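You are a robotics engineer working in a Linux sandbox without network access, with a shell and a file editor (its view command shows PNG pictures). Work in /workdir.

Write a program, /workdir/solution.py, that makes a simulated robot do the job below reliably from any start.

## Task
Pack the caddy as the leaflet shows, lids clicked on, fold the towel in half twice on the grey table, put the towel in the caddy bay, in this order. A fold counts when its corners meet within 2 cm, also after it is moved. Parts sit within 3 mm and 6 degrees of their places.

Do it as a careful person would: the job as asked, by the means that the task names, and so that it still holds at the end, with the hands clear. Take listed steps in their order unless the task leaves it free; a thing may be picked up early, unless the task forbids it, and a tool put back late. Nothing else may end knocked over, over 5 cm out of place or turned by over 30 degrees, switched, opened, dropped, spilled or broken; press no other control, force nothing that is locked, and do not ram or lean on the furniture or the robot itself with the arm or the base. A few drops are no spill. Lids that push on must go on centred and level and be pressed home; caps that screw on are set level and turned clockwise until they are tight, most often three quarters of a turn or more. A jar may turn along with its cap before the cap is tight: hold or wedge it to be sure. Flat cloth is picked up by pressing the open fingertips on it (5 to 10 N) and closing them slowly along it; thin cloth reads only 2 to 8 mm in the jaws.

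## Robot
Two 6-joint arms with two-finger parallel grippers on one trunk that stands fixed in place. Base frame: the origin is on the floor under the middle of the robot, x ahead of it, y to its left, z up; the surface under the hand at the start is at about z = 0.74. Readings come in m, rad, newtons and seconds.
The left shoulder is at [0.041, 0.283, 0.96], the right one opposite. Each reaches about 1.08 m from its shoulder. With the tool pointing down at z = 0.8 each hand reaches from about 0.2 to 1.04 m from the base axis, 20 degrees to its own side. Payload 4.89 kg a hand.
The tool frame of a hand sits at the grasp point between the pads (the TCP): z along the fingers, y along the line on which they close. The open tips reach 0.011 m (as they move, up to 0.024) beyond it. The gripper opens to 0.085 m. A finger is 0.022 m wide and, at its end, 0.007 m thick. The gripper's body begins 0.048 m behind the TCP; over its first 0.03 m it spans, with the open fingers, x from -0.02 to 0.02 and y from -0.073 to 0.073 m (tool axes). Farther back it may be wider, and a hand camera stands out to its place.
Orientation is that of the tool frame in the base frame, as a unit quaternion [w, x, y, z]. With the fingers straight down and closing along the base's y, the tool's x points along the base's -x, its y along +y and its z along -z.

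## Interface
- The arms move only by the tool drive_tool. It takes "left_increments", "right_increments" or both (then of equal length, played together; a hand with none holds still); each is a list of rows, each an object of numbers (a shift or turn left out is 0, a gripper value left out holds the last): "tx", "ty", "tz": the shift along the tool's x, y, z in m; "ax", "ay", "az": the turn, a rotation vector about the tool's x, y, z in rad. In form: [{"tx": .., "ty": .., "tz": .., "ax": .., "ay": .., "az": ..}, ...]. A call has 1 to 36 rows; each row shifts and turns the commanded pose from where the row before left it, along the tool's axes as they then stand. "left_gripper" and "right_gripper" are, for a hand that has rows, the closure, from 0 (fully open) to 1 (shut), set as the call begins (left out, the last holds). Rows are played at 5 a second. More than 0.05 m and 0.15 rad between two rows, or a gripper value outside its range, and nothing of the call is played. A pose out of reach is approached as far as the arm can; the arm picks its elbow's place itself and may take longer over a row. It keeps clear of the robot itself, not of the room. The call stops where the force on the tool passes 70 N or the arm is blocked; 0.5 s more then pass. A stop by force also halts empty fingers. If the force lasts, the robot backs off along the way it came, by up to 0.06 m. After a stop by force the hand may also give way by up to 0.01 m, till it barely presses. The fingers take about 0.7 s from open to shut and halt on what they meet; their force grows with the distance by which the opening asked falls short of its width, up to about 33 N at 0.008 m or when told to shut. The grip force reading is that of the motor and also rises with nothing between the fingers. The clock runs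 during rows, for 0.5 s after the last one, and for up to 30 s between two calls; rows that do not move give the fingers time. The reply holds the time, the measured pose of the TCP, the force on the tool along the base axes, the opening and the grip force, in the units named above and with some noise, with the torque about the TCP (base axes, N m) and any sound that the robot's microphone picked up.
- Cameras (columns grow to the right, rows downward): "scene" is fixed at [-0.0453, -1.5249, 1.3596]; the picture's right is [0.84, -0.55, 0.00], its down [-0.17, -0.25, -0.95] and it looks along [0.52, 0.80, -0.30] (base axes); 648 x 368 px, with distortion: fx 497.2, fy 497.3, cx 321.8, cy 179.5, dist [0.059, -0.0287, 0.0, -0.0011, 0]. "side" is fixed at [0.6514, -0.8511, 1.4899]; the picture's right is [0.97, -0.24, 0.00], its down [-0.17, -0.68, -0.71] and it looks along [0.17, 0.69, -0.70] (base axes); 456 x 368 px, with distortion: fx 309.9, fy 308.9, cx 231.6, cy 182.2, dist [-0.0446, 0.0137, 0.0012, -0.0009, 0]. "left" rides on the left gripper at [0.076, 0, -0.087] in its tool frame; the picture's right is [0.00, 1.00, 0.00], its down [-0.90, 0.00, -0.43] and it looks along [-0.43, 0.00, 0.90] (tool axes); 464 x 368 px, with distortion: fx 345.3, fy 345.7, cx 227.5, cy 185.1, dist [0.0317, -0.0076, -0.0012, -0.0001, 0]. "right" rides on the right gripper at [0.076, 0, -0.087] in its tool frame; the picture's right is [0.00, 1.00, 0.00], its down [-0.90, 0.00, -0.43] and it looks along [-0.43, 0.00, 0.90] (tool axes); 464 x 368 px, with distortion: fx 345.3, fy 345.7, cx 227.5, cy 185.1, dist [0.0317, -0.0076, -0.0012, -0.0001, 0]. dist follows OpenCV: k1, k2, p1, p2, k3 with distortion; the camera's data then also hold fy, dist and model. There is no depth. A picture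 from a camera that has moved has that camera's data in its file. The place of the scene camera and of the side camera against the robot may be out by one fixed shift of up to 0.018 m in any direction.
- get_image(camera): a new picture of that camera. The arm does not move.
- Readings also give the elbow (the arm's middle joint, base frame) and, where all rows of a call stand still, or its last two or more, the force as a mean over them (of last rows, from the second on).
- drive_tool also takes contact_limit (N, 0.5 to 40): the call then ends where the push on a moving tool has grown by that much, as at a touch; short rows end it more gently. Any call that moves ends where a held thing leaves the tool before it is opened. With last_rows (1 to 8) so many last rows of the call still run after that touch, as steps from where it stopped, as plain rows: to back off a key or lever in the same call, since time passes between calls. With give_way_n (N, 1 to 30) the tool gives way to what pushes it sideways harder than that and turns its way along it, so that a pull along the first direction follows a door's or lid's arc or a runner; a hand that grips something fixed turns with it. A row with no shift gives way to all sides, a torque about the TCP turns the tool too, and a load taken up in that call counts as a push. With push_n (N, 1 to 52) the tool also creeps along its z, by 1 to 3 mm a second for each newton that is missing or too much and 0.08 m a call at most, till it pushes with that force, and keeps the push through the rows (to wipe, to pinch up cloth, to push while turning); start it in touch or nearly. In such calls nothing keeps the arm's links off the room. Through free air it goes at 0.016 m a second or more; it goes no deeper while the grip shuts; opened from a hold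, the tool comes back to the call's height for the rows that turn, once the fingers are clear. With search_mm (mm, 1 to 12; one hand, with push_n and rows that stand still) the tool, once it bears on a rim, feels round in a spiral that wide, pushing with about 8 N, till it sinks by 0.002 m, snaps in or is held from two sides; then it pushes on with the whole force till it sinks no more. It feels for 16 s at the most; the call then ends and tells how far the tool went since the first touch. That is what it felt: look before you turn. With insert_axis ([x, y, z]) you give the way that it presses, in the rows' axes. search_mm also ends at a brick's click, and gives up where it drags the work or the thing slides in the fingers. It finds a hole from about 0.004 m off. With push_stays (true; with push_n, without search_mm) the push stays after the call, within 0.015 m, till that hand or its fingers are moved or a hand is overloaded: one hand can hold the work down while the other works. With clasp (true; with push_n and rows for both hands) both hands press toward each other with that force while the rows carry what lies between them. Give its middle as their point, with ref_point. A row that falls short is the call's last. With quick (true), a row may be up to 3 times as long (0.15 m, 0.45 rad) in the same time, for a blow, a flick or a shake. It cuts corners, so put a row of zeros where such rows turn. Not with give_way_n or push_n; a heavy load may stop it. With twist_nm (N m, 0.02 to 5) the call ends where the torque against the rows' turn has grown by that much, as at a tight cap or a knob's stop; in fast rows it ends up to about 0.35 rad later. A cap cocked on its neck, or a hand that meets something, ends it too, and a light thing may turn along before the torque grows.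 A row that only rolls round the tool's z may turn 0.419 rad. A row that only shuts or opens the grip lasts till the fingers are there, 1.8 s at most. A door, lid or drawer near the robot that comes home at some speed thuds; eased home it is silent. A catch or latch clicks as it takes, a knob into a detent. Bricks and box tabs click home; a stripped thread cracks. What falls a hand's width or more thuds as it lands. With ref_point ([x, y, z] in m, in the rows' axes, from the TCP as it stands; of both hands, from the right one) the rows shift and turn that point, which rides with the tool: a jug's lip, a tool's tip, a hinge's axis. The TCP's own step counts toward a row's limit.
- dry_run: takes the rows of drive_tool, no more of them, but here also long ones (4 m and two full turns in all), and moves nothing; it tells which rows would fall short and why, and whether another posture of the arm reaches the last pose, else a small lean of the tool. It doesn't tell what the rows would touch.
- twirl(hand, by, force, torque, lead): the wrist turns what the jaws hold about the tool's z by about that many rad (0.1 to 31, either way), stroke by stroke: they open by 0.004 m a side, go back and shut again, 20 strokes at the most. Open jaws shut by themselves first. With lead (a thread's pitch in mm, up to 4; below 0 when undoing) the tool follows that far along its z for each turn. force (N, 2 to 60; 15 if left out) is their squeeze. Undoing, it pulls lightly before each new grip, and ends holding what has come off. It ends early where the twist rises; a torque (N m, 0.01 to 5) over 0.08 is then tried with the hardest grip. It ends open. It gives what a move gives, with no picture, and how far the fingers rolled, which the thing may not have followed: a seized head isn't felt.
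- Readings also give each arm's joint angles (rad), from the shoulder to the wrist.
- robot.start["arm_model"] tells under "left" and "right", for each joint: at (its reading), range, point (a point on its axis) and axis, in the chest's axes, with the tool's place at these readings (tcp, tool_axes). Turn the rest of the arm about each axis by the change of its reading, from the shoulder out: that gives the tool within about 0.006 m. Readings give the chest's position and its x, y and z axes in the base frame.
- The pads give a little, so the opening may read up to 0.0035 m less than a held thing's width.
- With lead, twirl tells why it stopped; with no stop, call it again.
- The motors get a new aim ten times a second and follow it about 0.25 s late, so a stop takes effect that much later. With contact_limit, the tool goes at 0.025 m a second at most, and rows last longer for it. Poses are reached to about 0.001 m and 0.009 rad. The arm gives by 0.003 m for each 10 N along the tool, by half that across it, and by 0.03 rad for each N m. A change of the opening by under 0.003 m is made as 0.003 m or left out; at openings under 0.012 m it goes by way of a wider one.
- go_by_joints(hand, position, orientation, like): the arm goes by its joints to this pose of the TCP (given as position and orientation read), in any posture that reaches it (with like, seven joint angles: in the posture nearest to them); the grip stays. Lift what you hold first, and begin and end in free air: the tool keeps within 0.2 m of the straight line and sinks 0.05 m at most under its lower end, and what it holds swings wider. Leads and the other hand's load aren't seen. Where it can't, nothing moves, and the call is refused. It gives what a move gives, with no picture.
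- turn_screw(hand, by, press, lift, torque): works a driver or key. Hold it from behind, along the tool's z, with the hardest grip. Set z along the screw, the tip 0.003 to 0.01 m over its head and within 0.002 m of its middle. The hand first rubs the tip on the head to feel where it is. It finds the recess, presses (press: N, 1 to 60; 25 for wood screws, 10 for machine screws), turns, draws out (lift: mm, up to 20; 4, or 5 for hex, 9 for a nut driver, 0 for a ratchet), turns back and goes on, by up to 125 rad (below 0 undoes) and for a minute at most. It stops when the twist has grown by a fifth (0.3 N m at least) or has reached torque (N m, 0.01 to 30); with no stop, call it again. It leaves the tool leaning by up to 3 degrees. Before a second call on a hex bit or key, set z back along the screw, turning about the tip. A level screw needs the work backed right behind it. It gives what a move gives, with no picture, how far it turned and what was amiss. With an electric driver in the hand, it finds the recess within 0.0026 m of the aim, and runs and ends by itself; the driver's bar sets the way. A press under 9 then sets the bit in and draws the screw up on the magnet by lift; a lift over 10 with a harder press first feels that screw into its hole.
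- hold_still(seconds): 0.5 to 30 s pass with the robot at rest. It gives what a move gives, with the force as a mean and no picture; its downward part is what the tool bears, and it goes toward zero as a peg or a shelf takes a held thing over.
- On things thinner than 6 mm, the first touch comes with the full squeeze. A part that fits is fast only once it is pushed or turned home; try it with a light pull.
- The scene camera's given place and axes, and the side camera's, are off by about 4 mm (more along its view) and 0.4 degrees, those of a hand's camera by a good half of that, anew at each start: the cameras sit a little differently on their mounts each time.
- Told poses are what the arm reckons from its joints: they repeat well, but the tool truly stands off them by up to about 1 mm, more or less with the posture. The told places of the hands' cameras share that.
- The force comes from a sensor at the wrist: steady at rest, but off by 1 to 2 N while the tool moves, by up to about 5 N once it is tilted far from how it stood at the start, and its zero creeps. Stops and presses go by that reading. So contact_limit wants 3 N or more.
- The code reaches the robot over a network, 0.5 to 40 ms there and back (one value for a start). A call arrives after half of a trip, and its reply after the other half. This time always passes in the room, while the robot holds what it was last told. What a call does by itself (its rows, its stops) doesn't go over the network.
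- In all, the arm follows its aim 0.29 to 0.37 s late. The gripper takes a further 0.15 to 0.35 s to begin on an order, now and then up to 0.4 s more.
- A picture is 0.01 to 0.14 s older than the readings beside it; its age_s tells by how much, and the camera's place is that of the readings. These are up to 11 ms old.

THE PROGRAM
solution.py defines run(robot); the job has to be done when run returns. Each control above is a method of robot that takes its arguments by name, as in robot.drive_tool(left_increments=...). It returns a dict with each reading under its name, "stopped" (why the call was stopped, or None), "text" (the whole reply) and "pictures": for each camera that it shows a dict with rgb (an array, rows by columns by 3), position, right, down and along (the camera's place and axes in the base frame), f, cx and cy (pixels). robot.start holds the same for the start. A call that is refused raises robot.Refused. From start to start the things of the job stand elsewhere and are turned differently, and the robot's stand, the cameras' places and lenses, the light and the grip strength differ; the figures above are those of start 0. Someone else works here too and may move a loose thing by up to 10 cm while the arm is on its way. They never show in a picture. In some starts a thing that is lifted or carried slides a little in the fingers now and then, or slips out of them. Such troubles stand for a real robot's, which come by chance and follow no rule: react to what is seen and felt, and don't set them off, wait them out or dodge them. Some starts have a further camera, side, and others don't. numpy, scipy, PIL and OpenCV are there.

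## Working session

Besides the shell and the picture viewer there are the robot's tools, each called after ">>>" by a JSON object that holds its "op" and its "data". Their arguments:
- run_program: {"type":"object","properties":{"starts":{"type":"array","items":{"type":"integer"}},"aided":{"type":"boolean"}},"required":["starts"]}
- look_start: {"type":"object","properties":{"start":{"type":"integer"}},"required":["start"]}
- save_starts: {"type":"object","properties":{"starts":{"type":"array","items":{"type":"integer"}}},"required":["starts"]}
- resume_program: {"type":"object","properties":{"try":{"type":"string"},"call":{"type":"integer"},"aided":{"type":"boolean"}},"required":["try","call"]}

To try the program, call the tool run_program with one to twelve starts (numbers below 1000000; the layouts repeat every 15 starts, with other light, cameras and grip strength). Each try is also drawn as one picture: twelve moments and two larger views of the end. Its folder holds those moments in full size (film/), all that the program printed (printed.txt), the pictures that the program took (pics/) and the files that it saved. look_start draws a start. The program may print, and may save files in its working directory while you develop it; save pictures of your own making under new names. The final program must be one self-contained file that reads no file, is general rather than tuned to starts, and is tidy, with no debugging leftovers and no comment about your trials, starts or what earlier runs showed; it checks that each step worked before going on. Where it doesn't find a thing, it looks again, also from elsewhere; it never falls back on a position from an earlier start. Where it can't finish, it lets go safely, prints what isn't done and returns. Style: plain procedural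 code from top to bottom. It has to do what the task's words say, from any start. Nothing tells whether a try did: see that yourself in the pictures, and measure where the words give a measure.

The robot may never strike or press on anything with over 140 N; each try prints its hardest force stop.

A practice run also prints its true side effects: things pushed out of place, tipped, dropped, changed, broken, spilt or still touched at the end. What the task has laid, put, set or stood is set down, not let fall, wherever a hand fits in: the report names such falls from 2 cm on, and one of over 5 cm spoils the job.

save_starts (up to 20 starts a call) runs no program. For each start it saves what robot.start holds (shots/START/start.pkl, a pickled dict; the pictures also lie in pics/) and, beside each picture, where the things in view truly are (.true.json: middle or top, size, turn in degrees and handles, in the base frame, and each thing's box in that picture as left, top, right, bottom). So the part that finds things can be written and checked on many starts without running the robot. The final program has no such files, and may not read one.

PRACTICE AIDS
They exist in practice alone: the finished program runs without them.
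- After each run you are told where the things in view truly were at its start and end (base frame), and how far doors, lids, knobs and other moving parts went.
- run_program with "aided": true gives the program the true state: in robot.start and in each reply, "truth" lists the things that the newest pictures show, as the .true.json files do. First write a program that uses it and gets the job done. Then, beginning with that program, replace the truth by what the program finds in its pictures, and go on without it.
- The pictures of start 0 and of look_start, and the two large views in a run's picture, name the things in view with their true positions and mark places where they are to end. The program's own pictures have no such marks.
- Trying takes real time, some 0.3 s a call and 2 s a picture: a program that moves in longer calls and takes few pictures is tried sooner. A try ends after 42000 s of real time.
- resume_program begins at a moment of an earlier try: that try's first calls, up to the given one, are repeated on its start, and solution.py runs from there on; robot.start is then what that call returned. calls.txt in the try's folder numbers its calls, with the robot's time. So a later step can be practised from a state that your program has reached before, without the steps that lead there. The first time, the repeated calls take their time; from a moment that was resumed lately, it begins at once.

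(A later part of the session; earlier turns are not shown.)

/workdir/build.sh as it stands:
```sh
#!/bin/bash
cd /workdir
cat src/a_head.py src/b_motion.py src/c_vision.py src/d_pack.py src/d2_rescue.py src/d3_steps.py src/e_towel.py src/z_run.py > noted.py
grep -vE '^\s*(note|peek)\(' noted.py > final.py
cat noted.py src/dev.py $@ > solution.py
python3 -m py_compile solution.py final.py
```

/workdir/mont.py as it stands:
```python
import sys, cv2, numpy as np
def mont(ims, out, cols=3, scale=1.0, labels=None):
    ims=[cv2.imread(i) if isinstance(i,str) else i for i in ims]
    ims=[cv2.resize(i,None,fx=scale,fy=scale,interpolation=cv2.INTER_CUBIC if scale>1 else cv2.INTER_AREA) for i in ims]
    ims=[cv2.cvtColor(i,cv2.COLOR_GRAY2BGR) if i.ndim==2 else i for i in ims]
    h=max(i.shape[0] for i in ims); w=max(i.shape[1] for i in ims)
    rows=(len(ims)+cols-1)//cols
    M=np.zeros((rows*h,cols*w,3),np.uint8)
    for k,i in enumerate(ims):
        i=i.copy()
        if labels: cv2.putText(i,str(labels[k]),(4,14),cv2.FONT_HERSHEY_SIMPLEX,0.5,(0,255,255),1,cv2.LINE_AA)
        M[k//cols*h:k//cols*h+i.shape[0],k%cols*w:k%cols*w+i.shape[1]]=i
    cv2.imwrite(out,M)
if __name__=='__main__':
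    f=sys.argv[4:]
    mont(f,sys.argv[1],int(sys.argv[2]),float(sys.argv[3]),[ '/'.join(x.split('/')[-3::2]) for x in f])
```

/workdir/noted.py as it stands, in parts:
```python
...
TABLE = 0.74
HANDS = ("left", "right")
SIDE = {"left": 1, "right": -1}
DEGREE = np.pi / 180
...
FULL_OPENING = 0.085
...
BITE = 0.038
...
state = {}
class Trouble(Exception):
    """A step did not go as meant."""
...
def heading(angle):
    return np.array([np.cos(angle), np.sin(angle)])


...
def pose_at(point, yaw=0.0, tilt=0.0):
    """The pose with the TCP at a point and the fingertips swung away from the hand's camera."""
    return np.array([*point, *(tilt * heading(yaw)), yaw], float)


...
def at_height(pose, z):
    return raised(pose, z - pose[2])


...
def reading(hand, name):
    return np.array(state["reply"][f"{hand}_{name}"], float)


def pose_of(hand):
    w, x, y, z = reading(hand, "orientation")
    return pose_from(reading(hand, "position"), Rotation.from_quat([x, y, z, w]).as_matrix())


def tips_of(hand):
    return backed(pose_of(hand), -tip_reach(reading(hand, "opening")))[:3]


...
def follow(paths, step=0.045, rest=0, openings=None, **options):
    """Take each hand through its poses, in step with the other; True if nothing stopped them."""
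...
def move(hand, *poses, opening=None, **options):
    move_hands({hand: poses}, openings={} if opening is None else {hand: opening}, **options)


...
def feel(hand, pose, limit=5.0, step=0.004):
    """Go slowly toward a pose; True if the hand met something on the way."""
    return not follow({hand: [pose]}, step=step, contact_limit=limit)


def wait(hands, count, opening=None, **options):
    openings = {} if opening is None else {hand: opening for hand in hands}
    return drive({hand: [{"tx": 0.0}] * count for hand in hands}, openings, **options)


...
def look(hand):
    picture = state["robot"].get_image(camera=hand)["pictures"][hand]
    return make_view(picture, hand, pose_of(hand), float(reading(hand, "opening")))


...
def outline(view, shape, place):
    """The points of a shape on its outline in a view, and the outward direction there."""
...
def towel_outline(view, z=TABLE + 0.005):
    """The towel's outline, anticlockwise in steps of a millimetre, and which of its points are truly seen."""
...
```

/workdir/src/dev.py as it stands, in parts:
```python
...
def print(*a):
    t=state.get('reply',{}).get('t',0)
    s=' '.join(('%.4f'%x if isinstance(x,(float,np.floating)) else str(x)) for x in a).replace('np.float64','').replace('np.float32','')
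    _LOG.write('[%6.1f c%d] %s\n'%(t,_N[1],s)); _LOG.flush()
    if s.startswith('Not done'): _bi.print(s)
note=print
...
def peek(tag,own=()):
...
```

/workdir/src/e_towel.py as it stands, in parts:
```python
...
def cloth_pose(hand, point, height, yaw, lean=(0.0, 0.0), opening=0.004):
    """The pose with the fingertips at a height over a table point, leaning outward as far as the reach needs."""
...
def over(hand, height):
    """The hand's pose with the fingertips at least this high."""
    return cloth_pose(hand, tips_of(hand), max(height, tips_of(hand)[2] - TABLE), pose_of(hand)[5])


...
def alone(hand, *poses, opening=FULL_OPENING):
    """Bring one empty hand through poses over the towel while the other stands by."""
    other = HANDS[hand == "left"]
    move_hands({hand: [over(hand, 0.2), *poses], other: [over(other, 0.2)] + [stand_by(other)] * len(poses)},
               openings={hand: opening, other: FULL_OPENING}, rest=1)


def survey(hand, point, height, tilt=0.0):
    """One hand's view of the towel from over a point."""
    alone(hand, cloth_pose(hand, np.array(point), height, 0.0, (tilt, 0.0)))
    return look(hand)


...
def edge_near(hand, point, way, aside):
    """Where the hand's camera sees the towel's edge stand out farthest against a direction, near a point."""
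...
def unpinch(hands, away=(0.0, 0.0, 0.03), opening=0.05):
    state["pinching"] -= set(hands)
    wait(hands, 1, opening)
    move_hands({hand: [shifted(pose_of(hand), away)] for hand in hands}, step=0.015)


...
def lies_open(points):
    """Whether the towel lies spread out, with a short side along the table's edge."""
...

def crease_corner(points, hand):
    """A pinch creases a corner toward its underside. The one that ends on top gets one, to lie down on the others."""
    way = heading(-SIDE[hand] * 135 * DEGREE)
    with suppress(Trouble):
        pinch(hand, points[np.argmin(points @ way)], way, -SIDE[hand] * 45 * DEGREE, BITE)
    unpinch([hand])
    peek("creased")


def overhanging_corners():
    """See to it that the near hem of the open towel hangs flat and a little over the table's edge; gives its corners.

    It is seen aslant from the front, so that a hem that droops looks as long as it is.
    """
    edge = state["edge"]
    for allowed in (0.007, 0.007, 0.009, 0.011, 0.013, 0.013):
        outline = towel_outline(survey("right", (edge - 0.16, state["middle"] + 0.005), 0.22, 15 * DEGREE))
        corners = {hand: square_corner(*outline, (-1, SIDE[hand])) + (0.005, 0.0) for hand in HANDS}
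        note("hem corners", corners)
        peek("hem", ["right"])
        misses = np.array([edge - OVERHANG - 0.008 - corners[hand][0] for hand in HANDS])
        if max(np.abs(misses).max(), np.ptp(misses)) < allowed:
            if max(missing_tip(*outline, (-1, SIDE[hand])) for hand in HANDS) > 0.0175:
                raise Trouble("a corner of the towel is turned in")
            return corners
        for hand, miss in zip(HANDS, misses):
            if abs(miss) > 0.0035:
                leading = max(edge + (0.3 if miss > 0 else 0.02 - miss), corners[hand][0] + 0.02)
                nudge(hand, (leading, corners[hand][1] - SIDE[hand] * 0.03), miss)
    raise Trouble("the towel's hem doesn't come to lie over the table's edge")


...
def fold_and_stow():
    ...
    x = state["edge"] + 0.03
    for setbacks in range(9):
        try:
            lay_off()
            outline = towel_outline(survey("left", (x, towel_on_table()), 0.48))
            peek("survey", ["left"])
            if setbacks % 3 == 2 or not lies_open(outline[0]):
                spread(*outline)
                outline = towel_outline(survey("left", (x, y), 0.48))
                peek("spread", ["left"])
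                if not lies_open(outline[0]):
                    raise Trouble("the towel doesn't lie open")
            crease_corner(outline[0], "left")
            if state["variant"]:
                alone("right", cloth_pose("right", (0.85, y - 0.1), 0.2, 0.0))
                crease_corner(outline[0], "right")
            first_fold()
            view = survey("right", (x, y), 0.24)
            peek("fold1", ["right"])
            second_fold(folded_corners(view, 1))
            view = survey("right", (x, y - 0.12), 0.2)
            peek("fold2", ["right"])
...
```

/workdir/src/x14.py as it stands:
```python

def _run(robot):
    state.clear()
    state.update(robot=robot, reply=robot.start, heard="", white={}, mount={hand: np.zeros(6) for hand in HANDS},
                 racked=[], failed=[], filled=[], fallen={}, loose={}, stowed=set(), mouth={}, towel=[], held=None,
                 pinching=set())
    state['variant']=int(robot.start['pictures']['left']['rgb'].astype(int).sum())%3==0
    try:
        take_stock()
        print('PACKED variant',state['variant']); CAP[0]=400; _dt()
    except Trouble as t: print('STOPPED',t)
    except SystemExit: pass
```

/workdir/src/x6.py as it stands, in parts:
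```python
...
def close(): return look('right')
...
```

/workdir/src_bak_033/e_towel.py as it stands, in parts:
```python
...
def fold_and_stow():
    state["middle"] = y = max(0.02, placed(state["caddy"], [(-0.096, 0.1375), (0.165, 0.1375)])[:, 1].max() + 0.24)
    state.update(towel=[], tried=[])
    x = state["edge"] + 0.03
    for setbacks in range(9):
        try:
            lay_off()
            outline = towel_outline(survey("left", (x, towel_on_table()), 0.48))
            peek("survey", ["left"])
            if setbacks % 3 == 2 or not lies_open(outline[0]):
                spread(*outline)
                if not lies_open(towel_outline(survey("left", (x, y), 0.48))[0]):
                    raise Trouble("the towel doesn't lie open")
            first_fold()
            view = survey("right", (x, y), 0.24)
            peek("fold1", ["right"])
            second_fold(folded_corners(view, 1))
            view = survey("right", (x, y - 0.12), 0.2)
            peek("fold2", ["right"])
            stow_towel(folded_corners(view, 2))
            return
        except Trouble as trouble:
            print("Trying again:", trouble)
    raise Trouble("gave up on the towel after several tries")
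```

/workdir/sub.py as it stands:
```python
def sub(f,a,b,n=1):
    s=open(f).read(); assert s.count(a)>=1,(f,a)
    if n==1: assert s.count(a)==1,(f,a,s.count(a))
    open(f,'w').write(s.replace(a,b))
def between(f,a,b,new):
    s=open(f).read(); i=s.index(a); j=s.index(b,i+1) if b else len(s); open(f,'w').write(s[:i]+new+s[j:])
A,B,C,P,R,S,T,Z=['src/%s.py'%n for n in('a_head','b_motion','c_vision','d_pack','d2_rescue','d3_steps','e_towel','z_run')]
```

```bash
cd /workdir && python3 - <<'E'
from sub import *
between(T,'def crease_corner','def overhanging_corners','''def crease_corner(points, hand, first=0.007, deep=BITE):
    """A pinch creases a corner toward its underside. The one that ends on top gets one, to lie down on the others."""
    way, yaw = heading(-SIDE[hand] * 135 * DEGREE), -SIDE[hand] * 45 * DEGREE
    tip = points[np.argmin(points @ way)]
    alone(hand, cloth_pose(hand, tip, 0.13, yaw))
    tip = edge_near(hand, tip, way, 0.03)
    note("tip", tip)

    def jaws(width, height):
        return cloth_pose(hand, tip + (deep - width / 2) * way, height, yaw, 12 * DEGREE * heading(yaw), width)

    move(hand, jaws(deep - first, 0.06), jaws(deep - first, 0.035), opening=deep - first)
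    feel(hand, jaws(deep - first, -0.001), 5.0, 0.003)
    thick = tips_of(hand)[2] - TABLE
    note("pressed", thick, reading(hand, "force"), pose_of(hand))
    for width in np.linspace(deep - first, 0.0, 4):
        follow({hand: [jaws(width, thick)]}, rest=1, push_n=7, openings={hand: width})
        peek("closing")
    note("reads", reading(hand, "opening"))
    unpinch([hand], opening=deep + 0.01)
    peek("creased")


''')
E
cat > src/x17.py <<'E'

def _init(robot):
    state.clear()
    state.update(robot=robot, reply=robot.start, heard="", white={}, mount={hand: np.zeros(6) for hand in HANDS},
                 racked=[], failed=[], filled=[], fallen={}, loose={}, stowed=set(), mouth={}, towel=[], held=None, pinching=set())
    state['edge']=0.5958; state['middle']=0.02
def _run(robot):
    _init(robot)
    wait(HANDS,1)
    pts=towel_outline(look('left'))[0]
    peek('before')
    crease_corner(pts,'left')
    crease_corner(pts,'right')
    alone('left',cloth_pose('left',(0.85,0.1),0.2,0.0)); peek('after',['left'])
    for l in open('log.txt'): _bi.print(l[:200].rstrip())
E
./build.sh src/x17.py; sed -n 78,86p runs/039_start124/calls.txt | cut -c1-120; grep calibrated runs/039_start124/log.txt
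```

```text
78 113.9 s drive_tool
79 115.1 s drive_tool
80 120.2 s drive_tool
81 120.2 s get_image
82 120.3 s get_image
83 123.8 s drive_tool
84 123.8 s get_image
85 125.2 s drive_tool
86 126.8 s drive_tool
[  19.6 c13] calibrated [ 0.7351 -0.4501  0.0036] [-0.9146  1.4385 -2.2245  2.4459 -0.6634 -1.0205] edge 0.5951
```

>>> {"op": "resume_program", "data": {"try": "039_start124", "call": 82, "aided": true}}

```text
start 124: the program ran to its end; ended at 162 s after 35 calls; force stops 0; side effects: none; picture: runs/040_start124/film.png
truly, at the start (base frame, m): training caddy middle [0.77, -0.477, 0.77], turned -90.0 degrees; caddy divider middle [0.965, -0.424, 0.782], turned -90.0 degrees; caddy divider middle [0.965, -0.46, 0.782], turned -90.0 degrees; caddy divider middle [0.965, -0.496, 0.782], turned -90.0 degrees; black stopwatch middle [0.9, -0.753, 0.75], turned -17.0 degrees; sports bottle middle [0.914, -0.262, 0.81], turned -102.0 degrees; sports bottle middle [0.927, 0.035, 0.81], turned -37.0 degrees; sports bottle middle [1.006, -0.258, 0.81], turned 91.0 degrees; sports bottle middle [0.946, -0.065, 0.81], turned 97.0 degrees; bottle lid middle [0.69, -0.228, 0.757], turned 74.0 degrees; bottle lid middle [0.664, -0.039, 0.757], turned -147.0 degrees; bottle lid middle [0.849, -0.073, 0.757], turned -64.0 degrees; bottle lid middle [0.798, -0.201, 0.757], turned 117.0 degrees; towel middle [0.789, 0.163, 0.756], its own corners [[0.856, 0.258, 0.744], [0.876, 0.099, 0.743], [0.751, 0.114, 0.81], [0.619, 0.255, 0.743]], 42% lying open; grey table top [0.945, -0.225, 0.74], turned -90.0 degrees; caddy bay top [0.736, -0.449, 0.744], turned -90.0 degrees
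truly, at the end (base frame, m): training caddy middle [0.77, -0.477, 0.77], turned -90.0 degrees; caddy divider middle [0.965, -0.424, 0.782], turned -90.0 degrees; caddy divider middle [0.965, -0.46, 0.782], turned -90.0 degrees; caddy divider middle [0.965, -0.496, 0.782], turned -90.0 degrees; black stopwatch middle [0.9, -0.753, 0.75], turned -17.0 degrees; sports bottle middle [0.914, -0.262, 0.81], turned -102.0 degrees; sports bottle middle [1.087, 0.019, 0.81], turned -11.0 degrees; sports bottle middle [1.006, -0.258, 0.81], turned 91.0 degrees; sports bottle middle [0.999, -0.057, 0.81], turned 128.0 degrees; bottle lid middle [0.69, -0.228, 0.757], turned 74.0 degrees; bottle lid middle [0.799, -0.052, 0.757], turned -154.0 degrees; bottle lid middle [0.922, -0.027, 0.757], turned -91.0 degrees; bottle lid middle [0.798, -0.201, 0.757], turned 117.0 degrees; towel middle [0.772, 0.02, 0.746], its own corners [[0.576, 0.156, 0.728], [0.573, -0.118, 0.741], [0.97, -0.07, 0.751], [0.976, 0.142, 0.75]], 91% lying open; grey table top [0.945, -0.225, 0.74], turned -90.0 degrees; caddy bay top [0.736, -0.449, 0.744], turned -90.0 degrees
[ 122.0 c3] PEEK before [[576, 156, -12], [573, -118, 1], [974, -88, 9], [981, 142, 14]] d [274, 467, 406, 402, 484, 230] open 0.9300 top 41 tips []
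[ 126.2 c5] tip [0.9807 0.1453]
[ 131.3 c7] pressed 0.0055 [ 0.  -0.6  1.9] [ 0.9619  0.1326  0.7685  0.1468 -0.1431 -0.7842]
[ 132.3 c9] PEEK closing [[576, 156, -12], [573, -118, 1], [974, -88, 9], [984, 143, 3]] d [274, 467, 408, 402, 487, 231] open 0.9300 top 41 tips []
[ 134.0 c11] PEEK closing [[576, 156, -12], [573, -118, 1], [974, -88, 9], [978, 139, 2]] d [274, 467, 403, 402, 480, 227] open 0.9300 top 41 tips []
[ 135.0 c13] PEEK closing [[576, 156, -12], [573, -118, 1], [974, -88, 9], [970, 135, 2]] d [274, 467, 395, 402, 471, 223] open 0.9200 top 41 tips []
[ 136.6 c15] PEEK closing [[576, 156, -12], [573, -118, 1], [974, -88, 9], [965, 130, 2]] d [274, 467, 390, 402, 464, 218] open 0.9200 top 40 tips []
[ 136.6 c15] reads 0.004
[ 140.2 c18] PEEK creased [[576, 156, -12], [573, -118, 1], [974, -88, 9], [975, 142, 10]] d [274, 467, 400, 402, 479, 230] open 0.9200 top 39 tips []
[ 144.7 c20] tip [ 0.9714 -0.09  ]
[ 148.6 c22] pressed 0.0252 [ 0.8 -0.4  0.1] [ 0.953  -0.0774  0.7881  0.1588  0.1506  0.7868]
[ 149.6 c24] PEEK closing [[576, 156, -12], [573, -118, 1], [974, -88, 9], [975, 142, 10]] d [274, 467, 400, 402, 479, 230] open 0.9200 top 41 tips []
[ 151.2 c26] PEEK closing [[576, 156, -12], [573, -118, 1], [972, -87, 10], [975, 142, 10]] d [274, 465, 400, 400, 479, 229] open 0.9200 top 43 tips []
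[ 152.8 c28] PEEK closing [[576, 156, -12], [573, -118, 1], [972, -87, 10], [975, 142, 10]] d [274, 465, 400, 400, 479, 229] open 0.9200 top 43 tips []
[ 154.4 c30] PEEK closing [[576, 156, -12], [573, -118, 1], [972, -87, 10], [975, 142, 10]] d [274, 465, 400, 400, 479, 229] open 0.9200 top 43 tips []
[ 154.4 c30] reads 0.0
[ 157.6 c33] PEEK creased [[576, 156, -12], [573, -118, 1], [970, -70, 11], [976, 142, 10]] d [274, 455, 401, 400, 480, 212] open 0.9100 top 52 tips []
[ 161.7 c35] PEEK after [[576, 156, -12], [573, -118, 1], [970, -70, 11], [976, 142, 10]] d [274, 455, 401, 400, 480, 212] open 0.9100 top 52 tips []
```

```bash
cd /workdir && cat > src/x17.py <<'E'

def _init(robot):
    state.clear()
    state.update(robot=robot, reply=robot.start, heard="", white={}, mount={hand: np.zeros(6) for hand in HANDS},
                 racked=[], failed=[], filled=[], fallen={}, loose={}, stowed=set(), mouth={}, towel=[], held=None, pinching=set())
    state['edge']=0.5958; state['middle']=0.02
def side(tag,p,yaw=-45):
    w=heading(yaw*DEGREE)
    pose=pose_at((*(np.array(p)-0.03*w),TABLE+0.065),yaw*DEGREE,42*DEGREE)
    move('left',over('left',0.15),at_height(pose,0.92),pose,opening=FULL_OPENING,rest=2)
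    peek(tag,['left'])
def _run(robot):
    _init(robot)
    wait(HANDS,1)
    pts=towel_outline(look('left'))[0]
    side('before',(0.97,0.13)); side('before2',(0.97,0.14),-80)
    crease_corner(pts,'left',0.003)
    side('after',(0.97,0.13)); side('after2',(0.97,0.14),-80)
    for l in open('log.txt'): _bi.print(l[:200].rstrip())
E
./build.sh src/x17.py
```

```text
(no output)
```

>>> {"op": "resume_program", "data": {"try": "039_start124", "call": 82, "aided": true}}

```text
start 124: the program ran to its end; ended at 156 s after 25 calls; force stops 0; side effects: none; picture: runs/041_start124/film.png
truly, at the start (base frame, m): training caddy middle [0.77, -0.477, 0.77], turned -90.0 degrees; caddy divider middle [0.965, -0.424, 0.782], turned -90.0 degrees; caddy divider middle [0.965, -0.46, 0.782], turned -90.0 degrees; caddy divider middle [0.965, -0.496, 0.782], turned -90.0 degrees; black stopwatch middle [0.9, -0.753, 0.75], turned -17.0 degrees; sports bottle middle [0.914, -0.262, 0.81], turned -102.0 degrees; sports bottle middle [0.927, 0.035, 0.81], turned -37.0 degrees; sports bottle middle [1.006, -0.258, 0.81], turned 91.0 degrees; sports bottle middle [0.946, -0.065, 0.81], turned 97.0 degrees; bottle lid middle [0.69, -0.228, 0.757], turned 74.0 degrees; bottle lid middle [0.664, -0.039, 0.757], turned -147.0 degrees; bottle lid middle [0.849, -0.073, 0.757], turned -64.0 degrees; bottle lid middle [0.798, -0.201, 0.757], turned 117.0 degrees; towel middle [0.789, 0.163, 0.756], its own corners [[0.856, 0.258, 0.744], [0.876, 0.099, 0.743], [0.751, 0.114, 0.81], [0.619, 0.255, 0.743]], 42% lying open; grey table top [0.945, -0.225, 0.74], turned -90.0 degrees; caddy bay top [0.736, -0.449, 0.744], turned -90.0 degrees
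truly, at the end (base frame, m): training caddy middle [0.77, -0.477, 0.77], turned -90.0 degrees; caddy divider middle [0.965, -0.424, 0.782], turned -90.0 degrees; caddy divider middle [0.965, -0.46, 0.782], turned -90.0 degrees; caddy divider middle [0.965, -0.496, 0.782], turned -90.0 degrees; black stopwatch middle [0.9, -0.753, 0.75], turned -17.0 degrees; sports bottle middle [0.914, -0.262, 0.81], turned -102.0 degrees; sports bottle middle [1.087, 0.019, 0.81], turned -11.0 degrees; sports bottle middle [1.006, -0.258, 0.81], turned 91.0 degrees; sports bottle middle [0.998, -0.058, 0.81], turned 129.0 degrees; bottle lid middle [0.69, -0.228, 0.757], turned 74.0 degrees; bottle lid middle [0.798, -0.201, 0.757], turned 117.0 degrees; towel middle [0.773, 0.018, 0.746], its own corners [[0.576, 0.156, 0.728], [0.573, -0.118, 0.741], [0.974, -0.088, 0.749], [0.972, 0.142, 0.751]], 92% lying open; grey table top [0.945, -0.225, 0.74], turned -90.0 degrees; caddy bay top [0.736, -0.449, 0.744], turned -90.0 degrees
[ 126.2 c4] PEEK before [[576, 156, -12], [573, -118, 1], [974, -88, 9], [981, 142, 14]] d [274, 467, 406, 402, 484, 230] open 0.9300 top 41 tips []
[ 130.5 c6] PEEK before2 [[576, 156, -12], [573, -118, 1], [974, -88, 9], [981, 142, 14]] d [274, 467, 406, 402, 484, 230] open 0.9300 top 41 tips []
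[ 133.5 c8] tip [0.9808 0.1454]
[ 138.8 c10] pressed 0.0050 [0.4 0.  1.9] [ 0.9626  0.1343  0.7676  0.1473 -0.1523 -0.7868]
[ 139.8 c12] PEEK closing [[576, 156, -12], [573, -118, 1], [974, -88, 9], [982, 143, 2]] d [274, 467, 406, 402, 485, 231] open 0.9300 top 41 tips []
[ 141.4 c14] PEEK closing [[576, 156, -12], [573, -118, 1], [974, -88, 9], [974, 134, 2]] d [274, 467, 399, 402, 474, 222] open 0.9300 top 41 tips []
[ 143.1 c16] PEEK closing [[576, 156, -12], [573, -118, 1], [974, -88, 9], [966, 127, 2]] d [274, 467, 391, 402, 463, 215] open 0.9200 top 41 tips []
[ 144.8 c18] PEEK closing [[576, 156, -12], [573, -118, 1], [974, -88, 9], [959, 120, 2]] d [274, 467, 385, 402, 453, 209] open 0.9200 top 41 tips []
[ 144.8 c18] reads 0.0045
[ 148.9 c21] PEEK creased [[576, 156, -12], [573, -118, 1], [974, -88, 9], [972, 142, 11]] d [274, 467, 397, 402, 476, 230] open 0.9200 top 40 tips []
[ 152.1 c23] PEEK after [[576, 156, -12], [573, -118, 1], [974, -88, 9], [972, 142, 11]] d [274, 467, 397, 402, 476, 230] open 0.9200 top 40 tips []
[ 156.4 c25] PEEK after2 [[576, 156, -12], [573, -118, 1], [974, -88, 9], [972, 142, 11]] d [274, 467, 397, 402, 476, 230] open 0.9200 top 40 tips []
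```

```bash
cd /workdir && ls runs/041_start124/*.png; python3 mont.py v/m3.png 2 1.6 runs/041_start124/*left_before.png runs/041_start124/*left_before2.png runs/041_start124/*left_after.png runs/041_start124/*left_after2.png
```

```text
runs/041_start124/004_left_before.png
runs/041_start124/006_left_before2.png
runs/041_start124/012_right_closing.png
runs/041_start124/014_right_closing.png
runs/041_start124/016_right_closing.png
runs/041_start124/018_right_closing.png
runs/041_start124/021_right_creased.png
runs/041_start124/023_left_after.png
runs/041_start124/025_left_after2.png
runs/041_start124/film.png
```

View /workdir/v/m3.png

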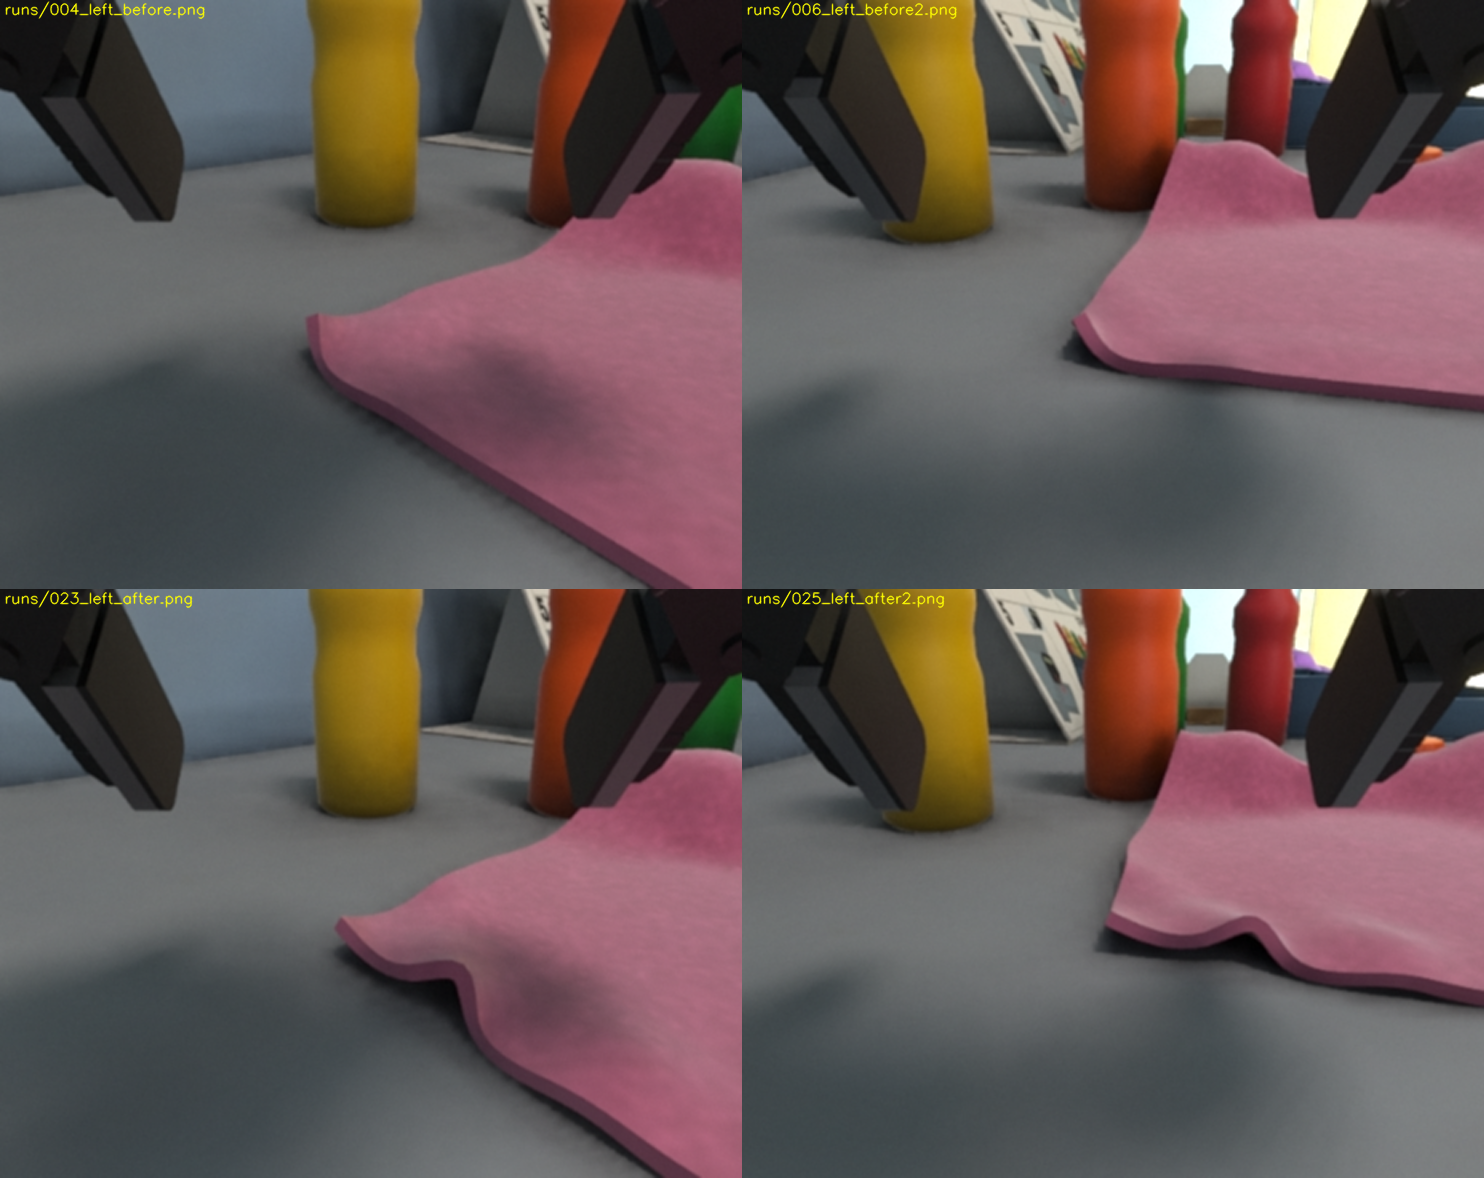

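```bash
cd /workdir && python3 - <<'E'
from sub import *
between('src/x17.py','def _run',None,'''def _run(robot):
    _init(robot)
    wait(HANDS,1)
    pts=towel_outline(look('left'))[0]
    crease_corner(pts,'left',0.002,0.026)
    side('after',(0.97,0.13)); side('after2',(0.97,0.14),-80)
    crease_corner(pts,'left',0.002,0.02)
    side('afterb',(0.97,0.13)); side('afterb2',(0.97,0.14),-80)
    for l in open('log.txt'): _bi.print(l[:110].rstrip())
''')
E
./build.sh src/x17.py
```

```text
(no output)
```

>>> {"op": "resume_program", "data": {"try": "039_start124", "call": 82, "aided": true}}

```text
start 124: the program ran to its end; ended at 171 s after 40 calls; force stops 0; side effects: none; picture: runs/042_start124/film.png
truly, at the start (base frame, m): training caddy middle [0.77, -0.477, 0.77], turned -90.0 degrees; caddy divider middle [0.965, -0.424, 0.782], turned -90.0 degrees; caddy divider middle [0.965, -0.46, 0.782], turned -90.0 degrees; caddy divider middle [0.965, -0.496, 0.782], turned -90.0 degrees; black stopwatch middle [0.9, -0.753, 0.75], turned -17.0 degrees; sports bottle middle [0.914, -0.262, 0.81], turned -102.0 degrees; sports bottle middle [0.927, 0.035, 0.81], turned -37.0 degrees; sports bottle middle [1.006, -0.258, 0.81], turned 91.0 degrees; sports bottle middle [0.946, -0.065, 0.81], turned 97.0 degrees; bottle lid middle [0.69, -0.228, 0.757], turned 74.0 degrees; bottle lid middle [0.664, -0.039, 0.757], turned -147.0 degrees; bottle lid middle [0.849, -0.073, 0.757], turned -64.0 degrees; bottle lid middle [0.798, -0.201, 0.757], turned 117.0 degrees; towel middle [0.789, 0.163, 0.756], its own corners [[0.856, 0.258, 0.744], [0.876, 0.099, 0.743], [0.751, 0.114, 0.81], [0.619, 0.255, 0.743]], 42% lying open; grey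 table top [0.945, -0.225, 0.74], turned -90.0 degrees; caddy bay top [0.736, -0.449, 0.744], turned -90.0 degrees
truly, at the end (base frame, m): training caddy middle [0.77, -0.477, 0.77], turned -90.0 degrees; caddy divider middle [0.965, -0.424, 0.782], turned -90.0 degrees; caddy divider middle [0.965, -0.46, 0.782], turned -90.0 degrees; caddy divider middle [0.965, -0.496, 0.782], turned -90.0 degrees; black stopwatch middle [0.9, -0.753, 0.75], turned -17.0 degrees; sports bottle middle [0.914, -0.262, 0.81], turned -102.0 degrees; sports bottle middle [1.087, 0.019, 0.81], turned -11.0 degrees; sports bottle middle [1.006, -0.258, 0.81], turned 91.0 degrees; sports bottle middle [0.998, -0.058, 0.81], turned 129.0 degrees; bottle lid middle [0.69, -0.228, 0.757], turned 74.0 degrees; bottle lid middle [0.798, -0.201, 0.757], turned 117.0 degrees; towel middle [0.773, 0.019, 0.746], its own corners [[0.576, 0.156, 0.728], [0.573, -0.118, 0.741], [0.974, -0.088, 0.749], [0.979, 0.144, 0.744]], 93% lying open; grey table top [0.945, -0.225, 0.74], turned -90.0 degrees; caddy bay top [0.736, -0.449, 0.744], turned -90.0 degrees
[ 126.2 c4] tip [0.9815 0.1453]
[ 131.3 c6] pressed 0.0060 [ 0.1 -0.5  1.8] [ 0.9686  0.139   0.7695  0.1451 -0.1469 -0.786 ]
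[ 132.3 c8] PEEK closing [[576, 156, -12], [573, -118, 1], [974, -88, 9], [981, 143, 3]] d [274, 467, 405, 402
[ 133.3 c10] PEEK closing [[576, 156, -12], [573, -118, 1], [974, -88, 9], [977, 138, 2]] d [274, 467, 402, 40
[ 135.0 c12] PEEK closing [[576, 156, -12], [573, -118, 1], [974, -88, 9], [971, 131, 2]] d [274, 467, 396, 40
[ 136.0 c14] PEEK closing [[576, 156, -12], [573, -118, 1], [974, -88, 9], [967, 128, 2]] d [274, 467, 392, 40
[ 136.0 c14] reads 0.0025
[ 139.5 c17] PEEK creased [[576, 156, -12], [573, -118, 1], [974, -88, 9], [981, 143, 3]] d [274, 467, 405, 40
[ 142.7 c19] PEEK after [[576, 156, -12], [573, -118, 1], [974, -88, 9], [981, 143, 3]] d [274, 467, 405, 402,
[ 147.0 c21] PEEK after2 [[576, 156, -12], [573, -118, 1], [974, -88, 9], [981, 143, 3]] d [274, 467, 405, 402
[ 150.0 c23] tip [0.9771 0.1462]
[ 155.0 c25] pressed 0.0057 [0.1 0.1 1.9] [ 0.9651  0.1419  0.7695  0.1502 -0.145  -0.7887]
[ 156.0 c27] PEEK closing [[576, 156, -12], [573, -118, 1], [974, -88, 9], [981, 143, 3]] d [274, 467, 405, 40
[ 157.0 c29] PEEK closing [[576, 156, -12], [573, -118, 1], [974, -88, 9], [976, 138, 3]] d [274, 467, 401, 40
[ 158.6 c31] PEEK closing [[576, 156, -12], [573, -118, 1], [974, -88, 9], [974, 136, 2]] d [274, 467, 399, 40
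[ 160.3 c33] PEEK closing [[576, 156, -12], [573, -118, 1], [974, -88, 9], [968, 130, 2]] d [274, 467, 393, 40
[ 160.3 c33] reads 0.0015
[ 163.6 c36] PEEK creased [[576, 156, -12], [573, -118, 1], [974, -88, 9], [979, 144, 4]] d [274, 467, 403, 40
[ 166.8 c38] PEEK afterb [[576, 156, -12], [573, -118, 1], [974, -88, 9], [979, 144, 4]] d [274, 467, 403, 402
[ 171.0 c40] PEEK afterb2 [[576, 156, -12], [573, -118, 1], [974, -88, 9], [979, 144, 4]] d [274, 467, 403, 40
```

```bash
cd /workdir && python3 mont.py v/m3.png 2 1.3 runs/042_start124/*left_after*.png
```

```text
(no output)
```

View /workdir/v/m3.png

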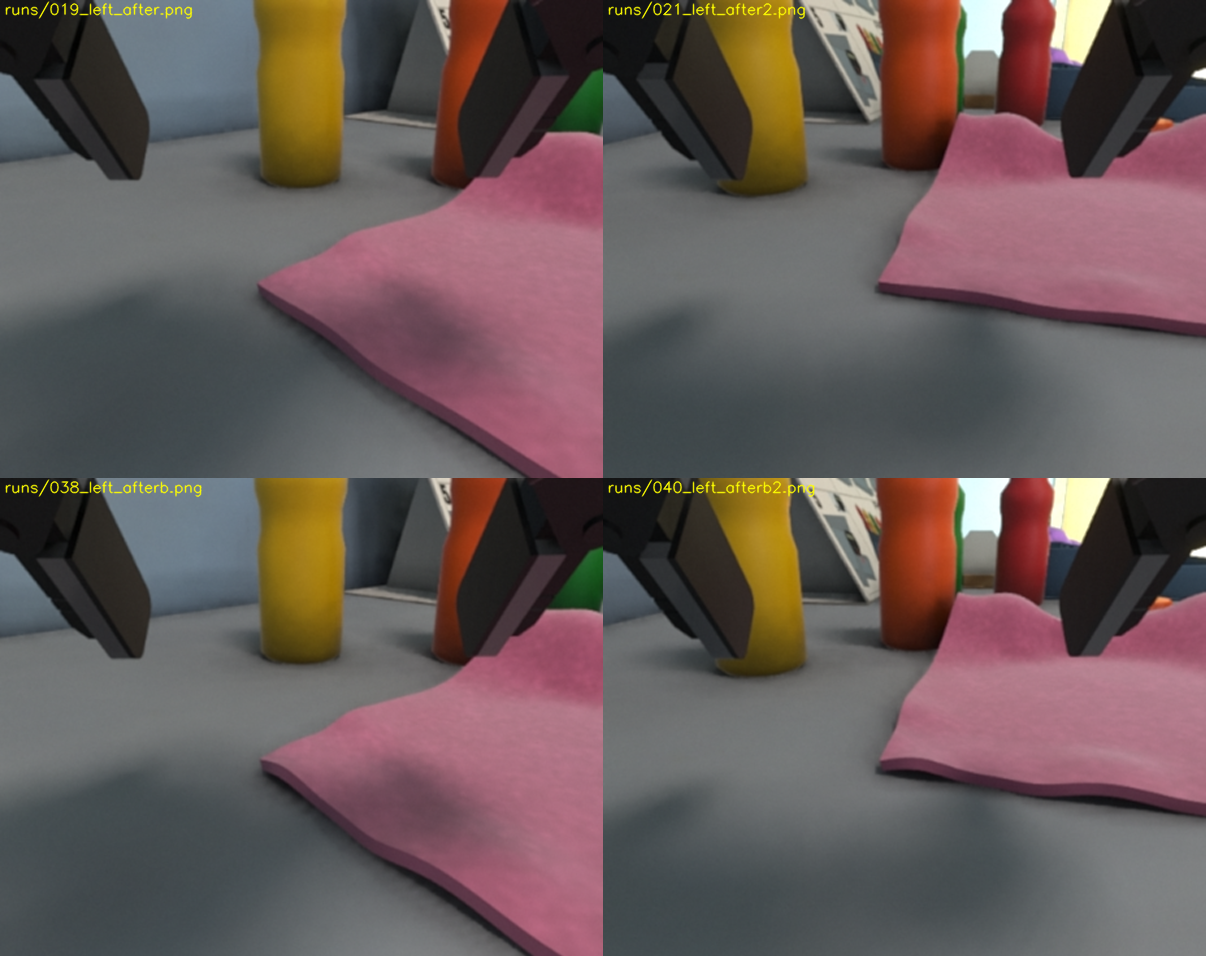

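```bash
cd /workdir && cp src_bak_033/e_towel.py src/e_towel.py && python3 - <<'E'
from sub import *
sub(T,'''def overhanging_corners():''','''def flatten_corner(points):
    """A pinch leaves a corner's tip curled. Bend back the one that ends on top: both fingers press on it and close."""
    way, yaw = heading(-135 * DEGREE), -45 * DEGREE
    bite, opening = ((0.025, 0.02), (0.026, 0.024), (0.021, 0.017))[state["variant"]]
    tip = points[np.argmin(points @ way)]
    alone("left", cloth_pose("left", tip, 0.13, yaw))
    tip = edge_near("left", tip, way, 0.03)
    note("tip", tip)

    def jaws(width, height):
        return cloth_pose("left", tip + (bite - width / 2) * way, height, yaw, 12 * DEGREE * heading(yaw), width)

    move("left", jaws(opening, 0.06), jaws(opening, 0.025), opening=opening)
    feel("left", jaws(opening, -0.001), 5.0, 0.003)
    thick = tips_of("left")[2] - TABLE
    for width in np.linspace(opening, 0.0, 4):
        follow({"left": [jaws(width, thick)]}, rest=1, push_n=7, openings={"left": width})
    note("flattening", thick, reading("left", "opening"))
    peek("shut")
    unpinch(["left"], opening=0.036)
    peek("flattened")


def overhanging_corners():''')
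sub(T,'''                if not lies_open(towel_outline(survey("left", (x, y), 0.48))[0]):
                    raise Trouble("the towel doesn't lie open")
''','''                outline = towel_outline(survey("left", (x, y), 0.48))
                peek("spread", ["left"])
                if not lies_open(outline[0]):
                    raise Trouble("the towel doesn't lie open")
            flatten_corner(outline[0])
''')
E
sed -i 's/CAP\[0\]=400/CAP[0]=335/; s/%3==0/%3/' src/x14.py && ./build.sh src/x14.py
```

```text
(no output)
```

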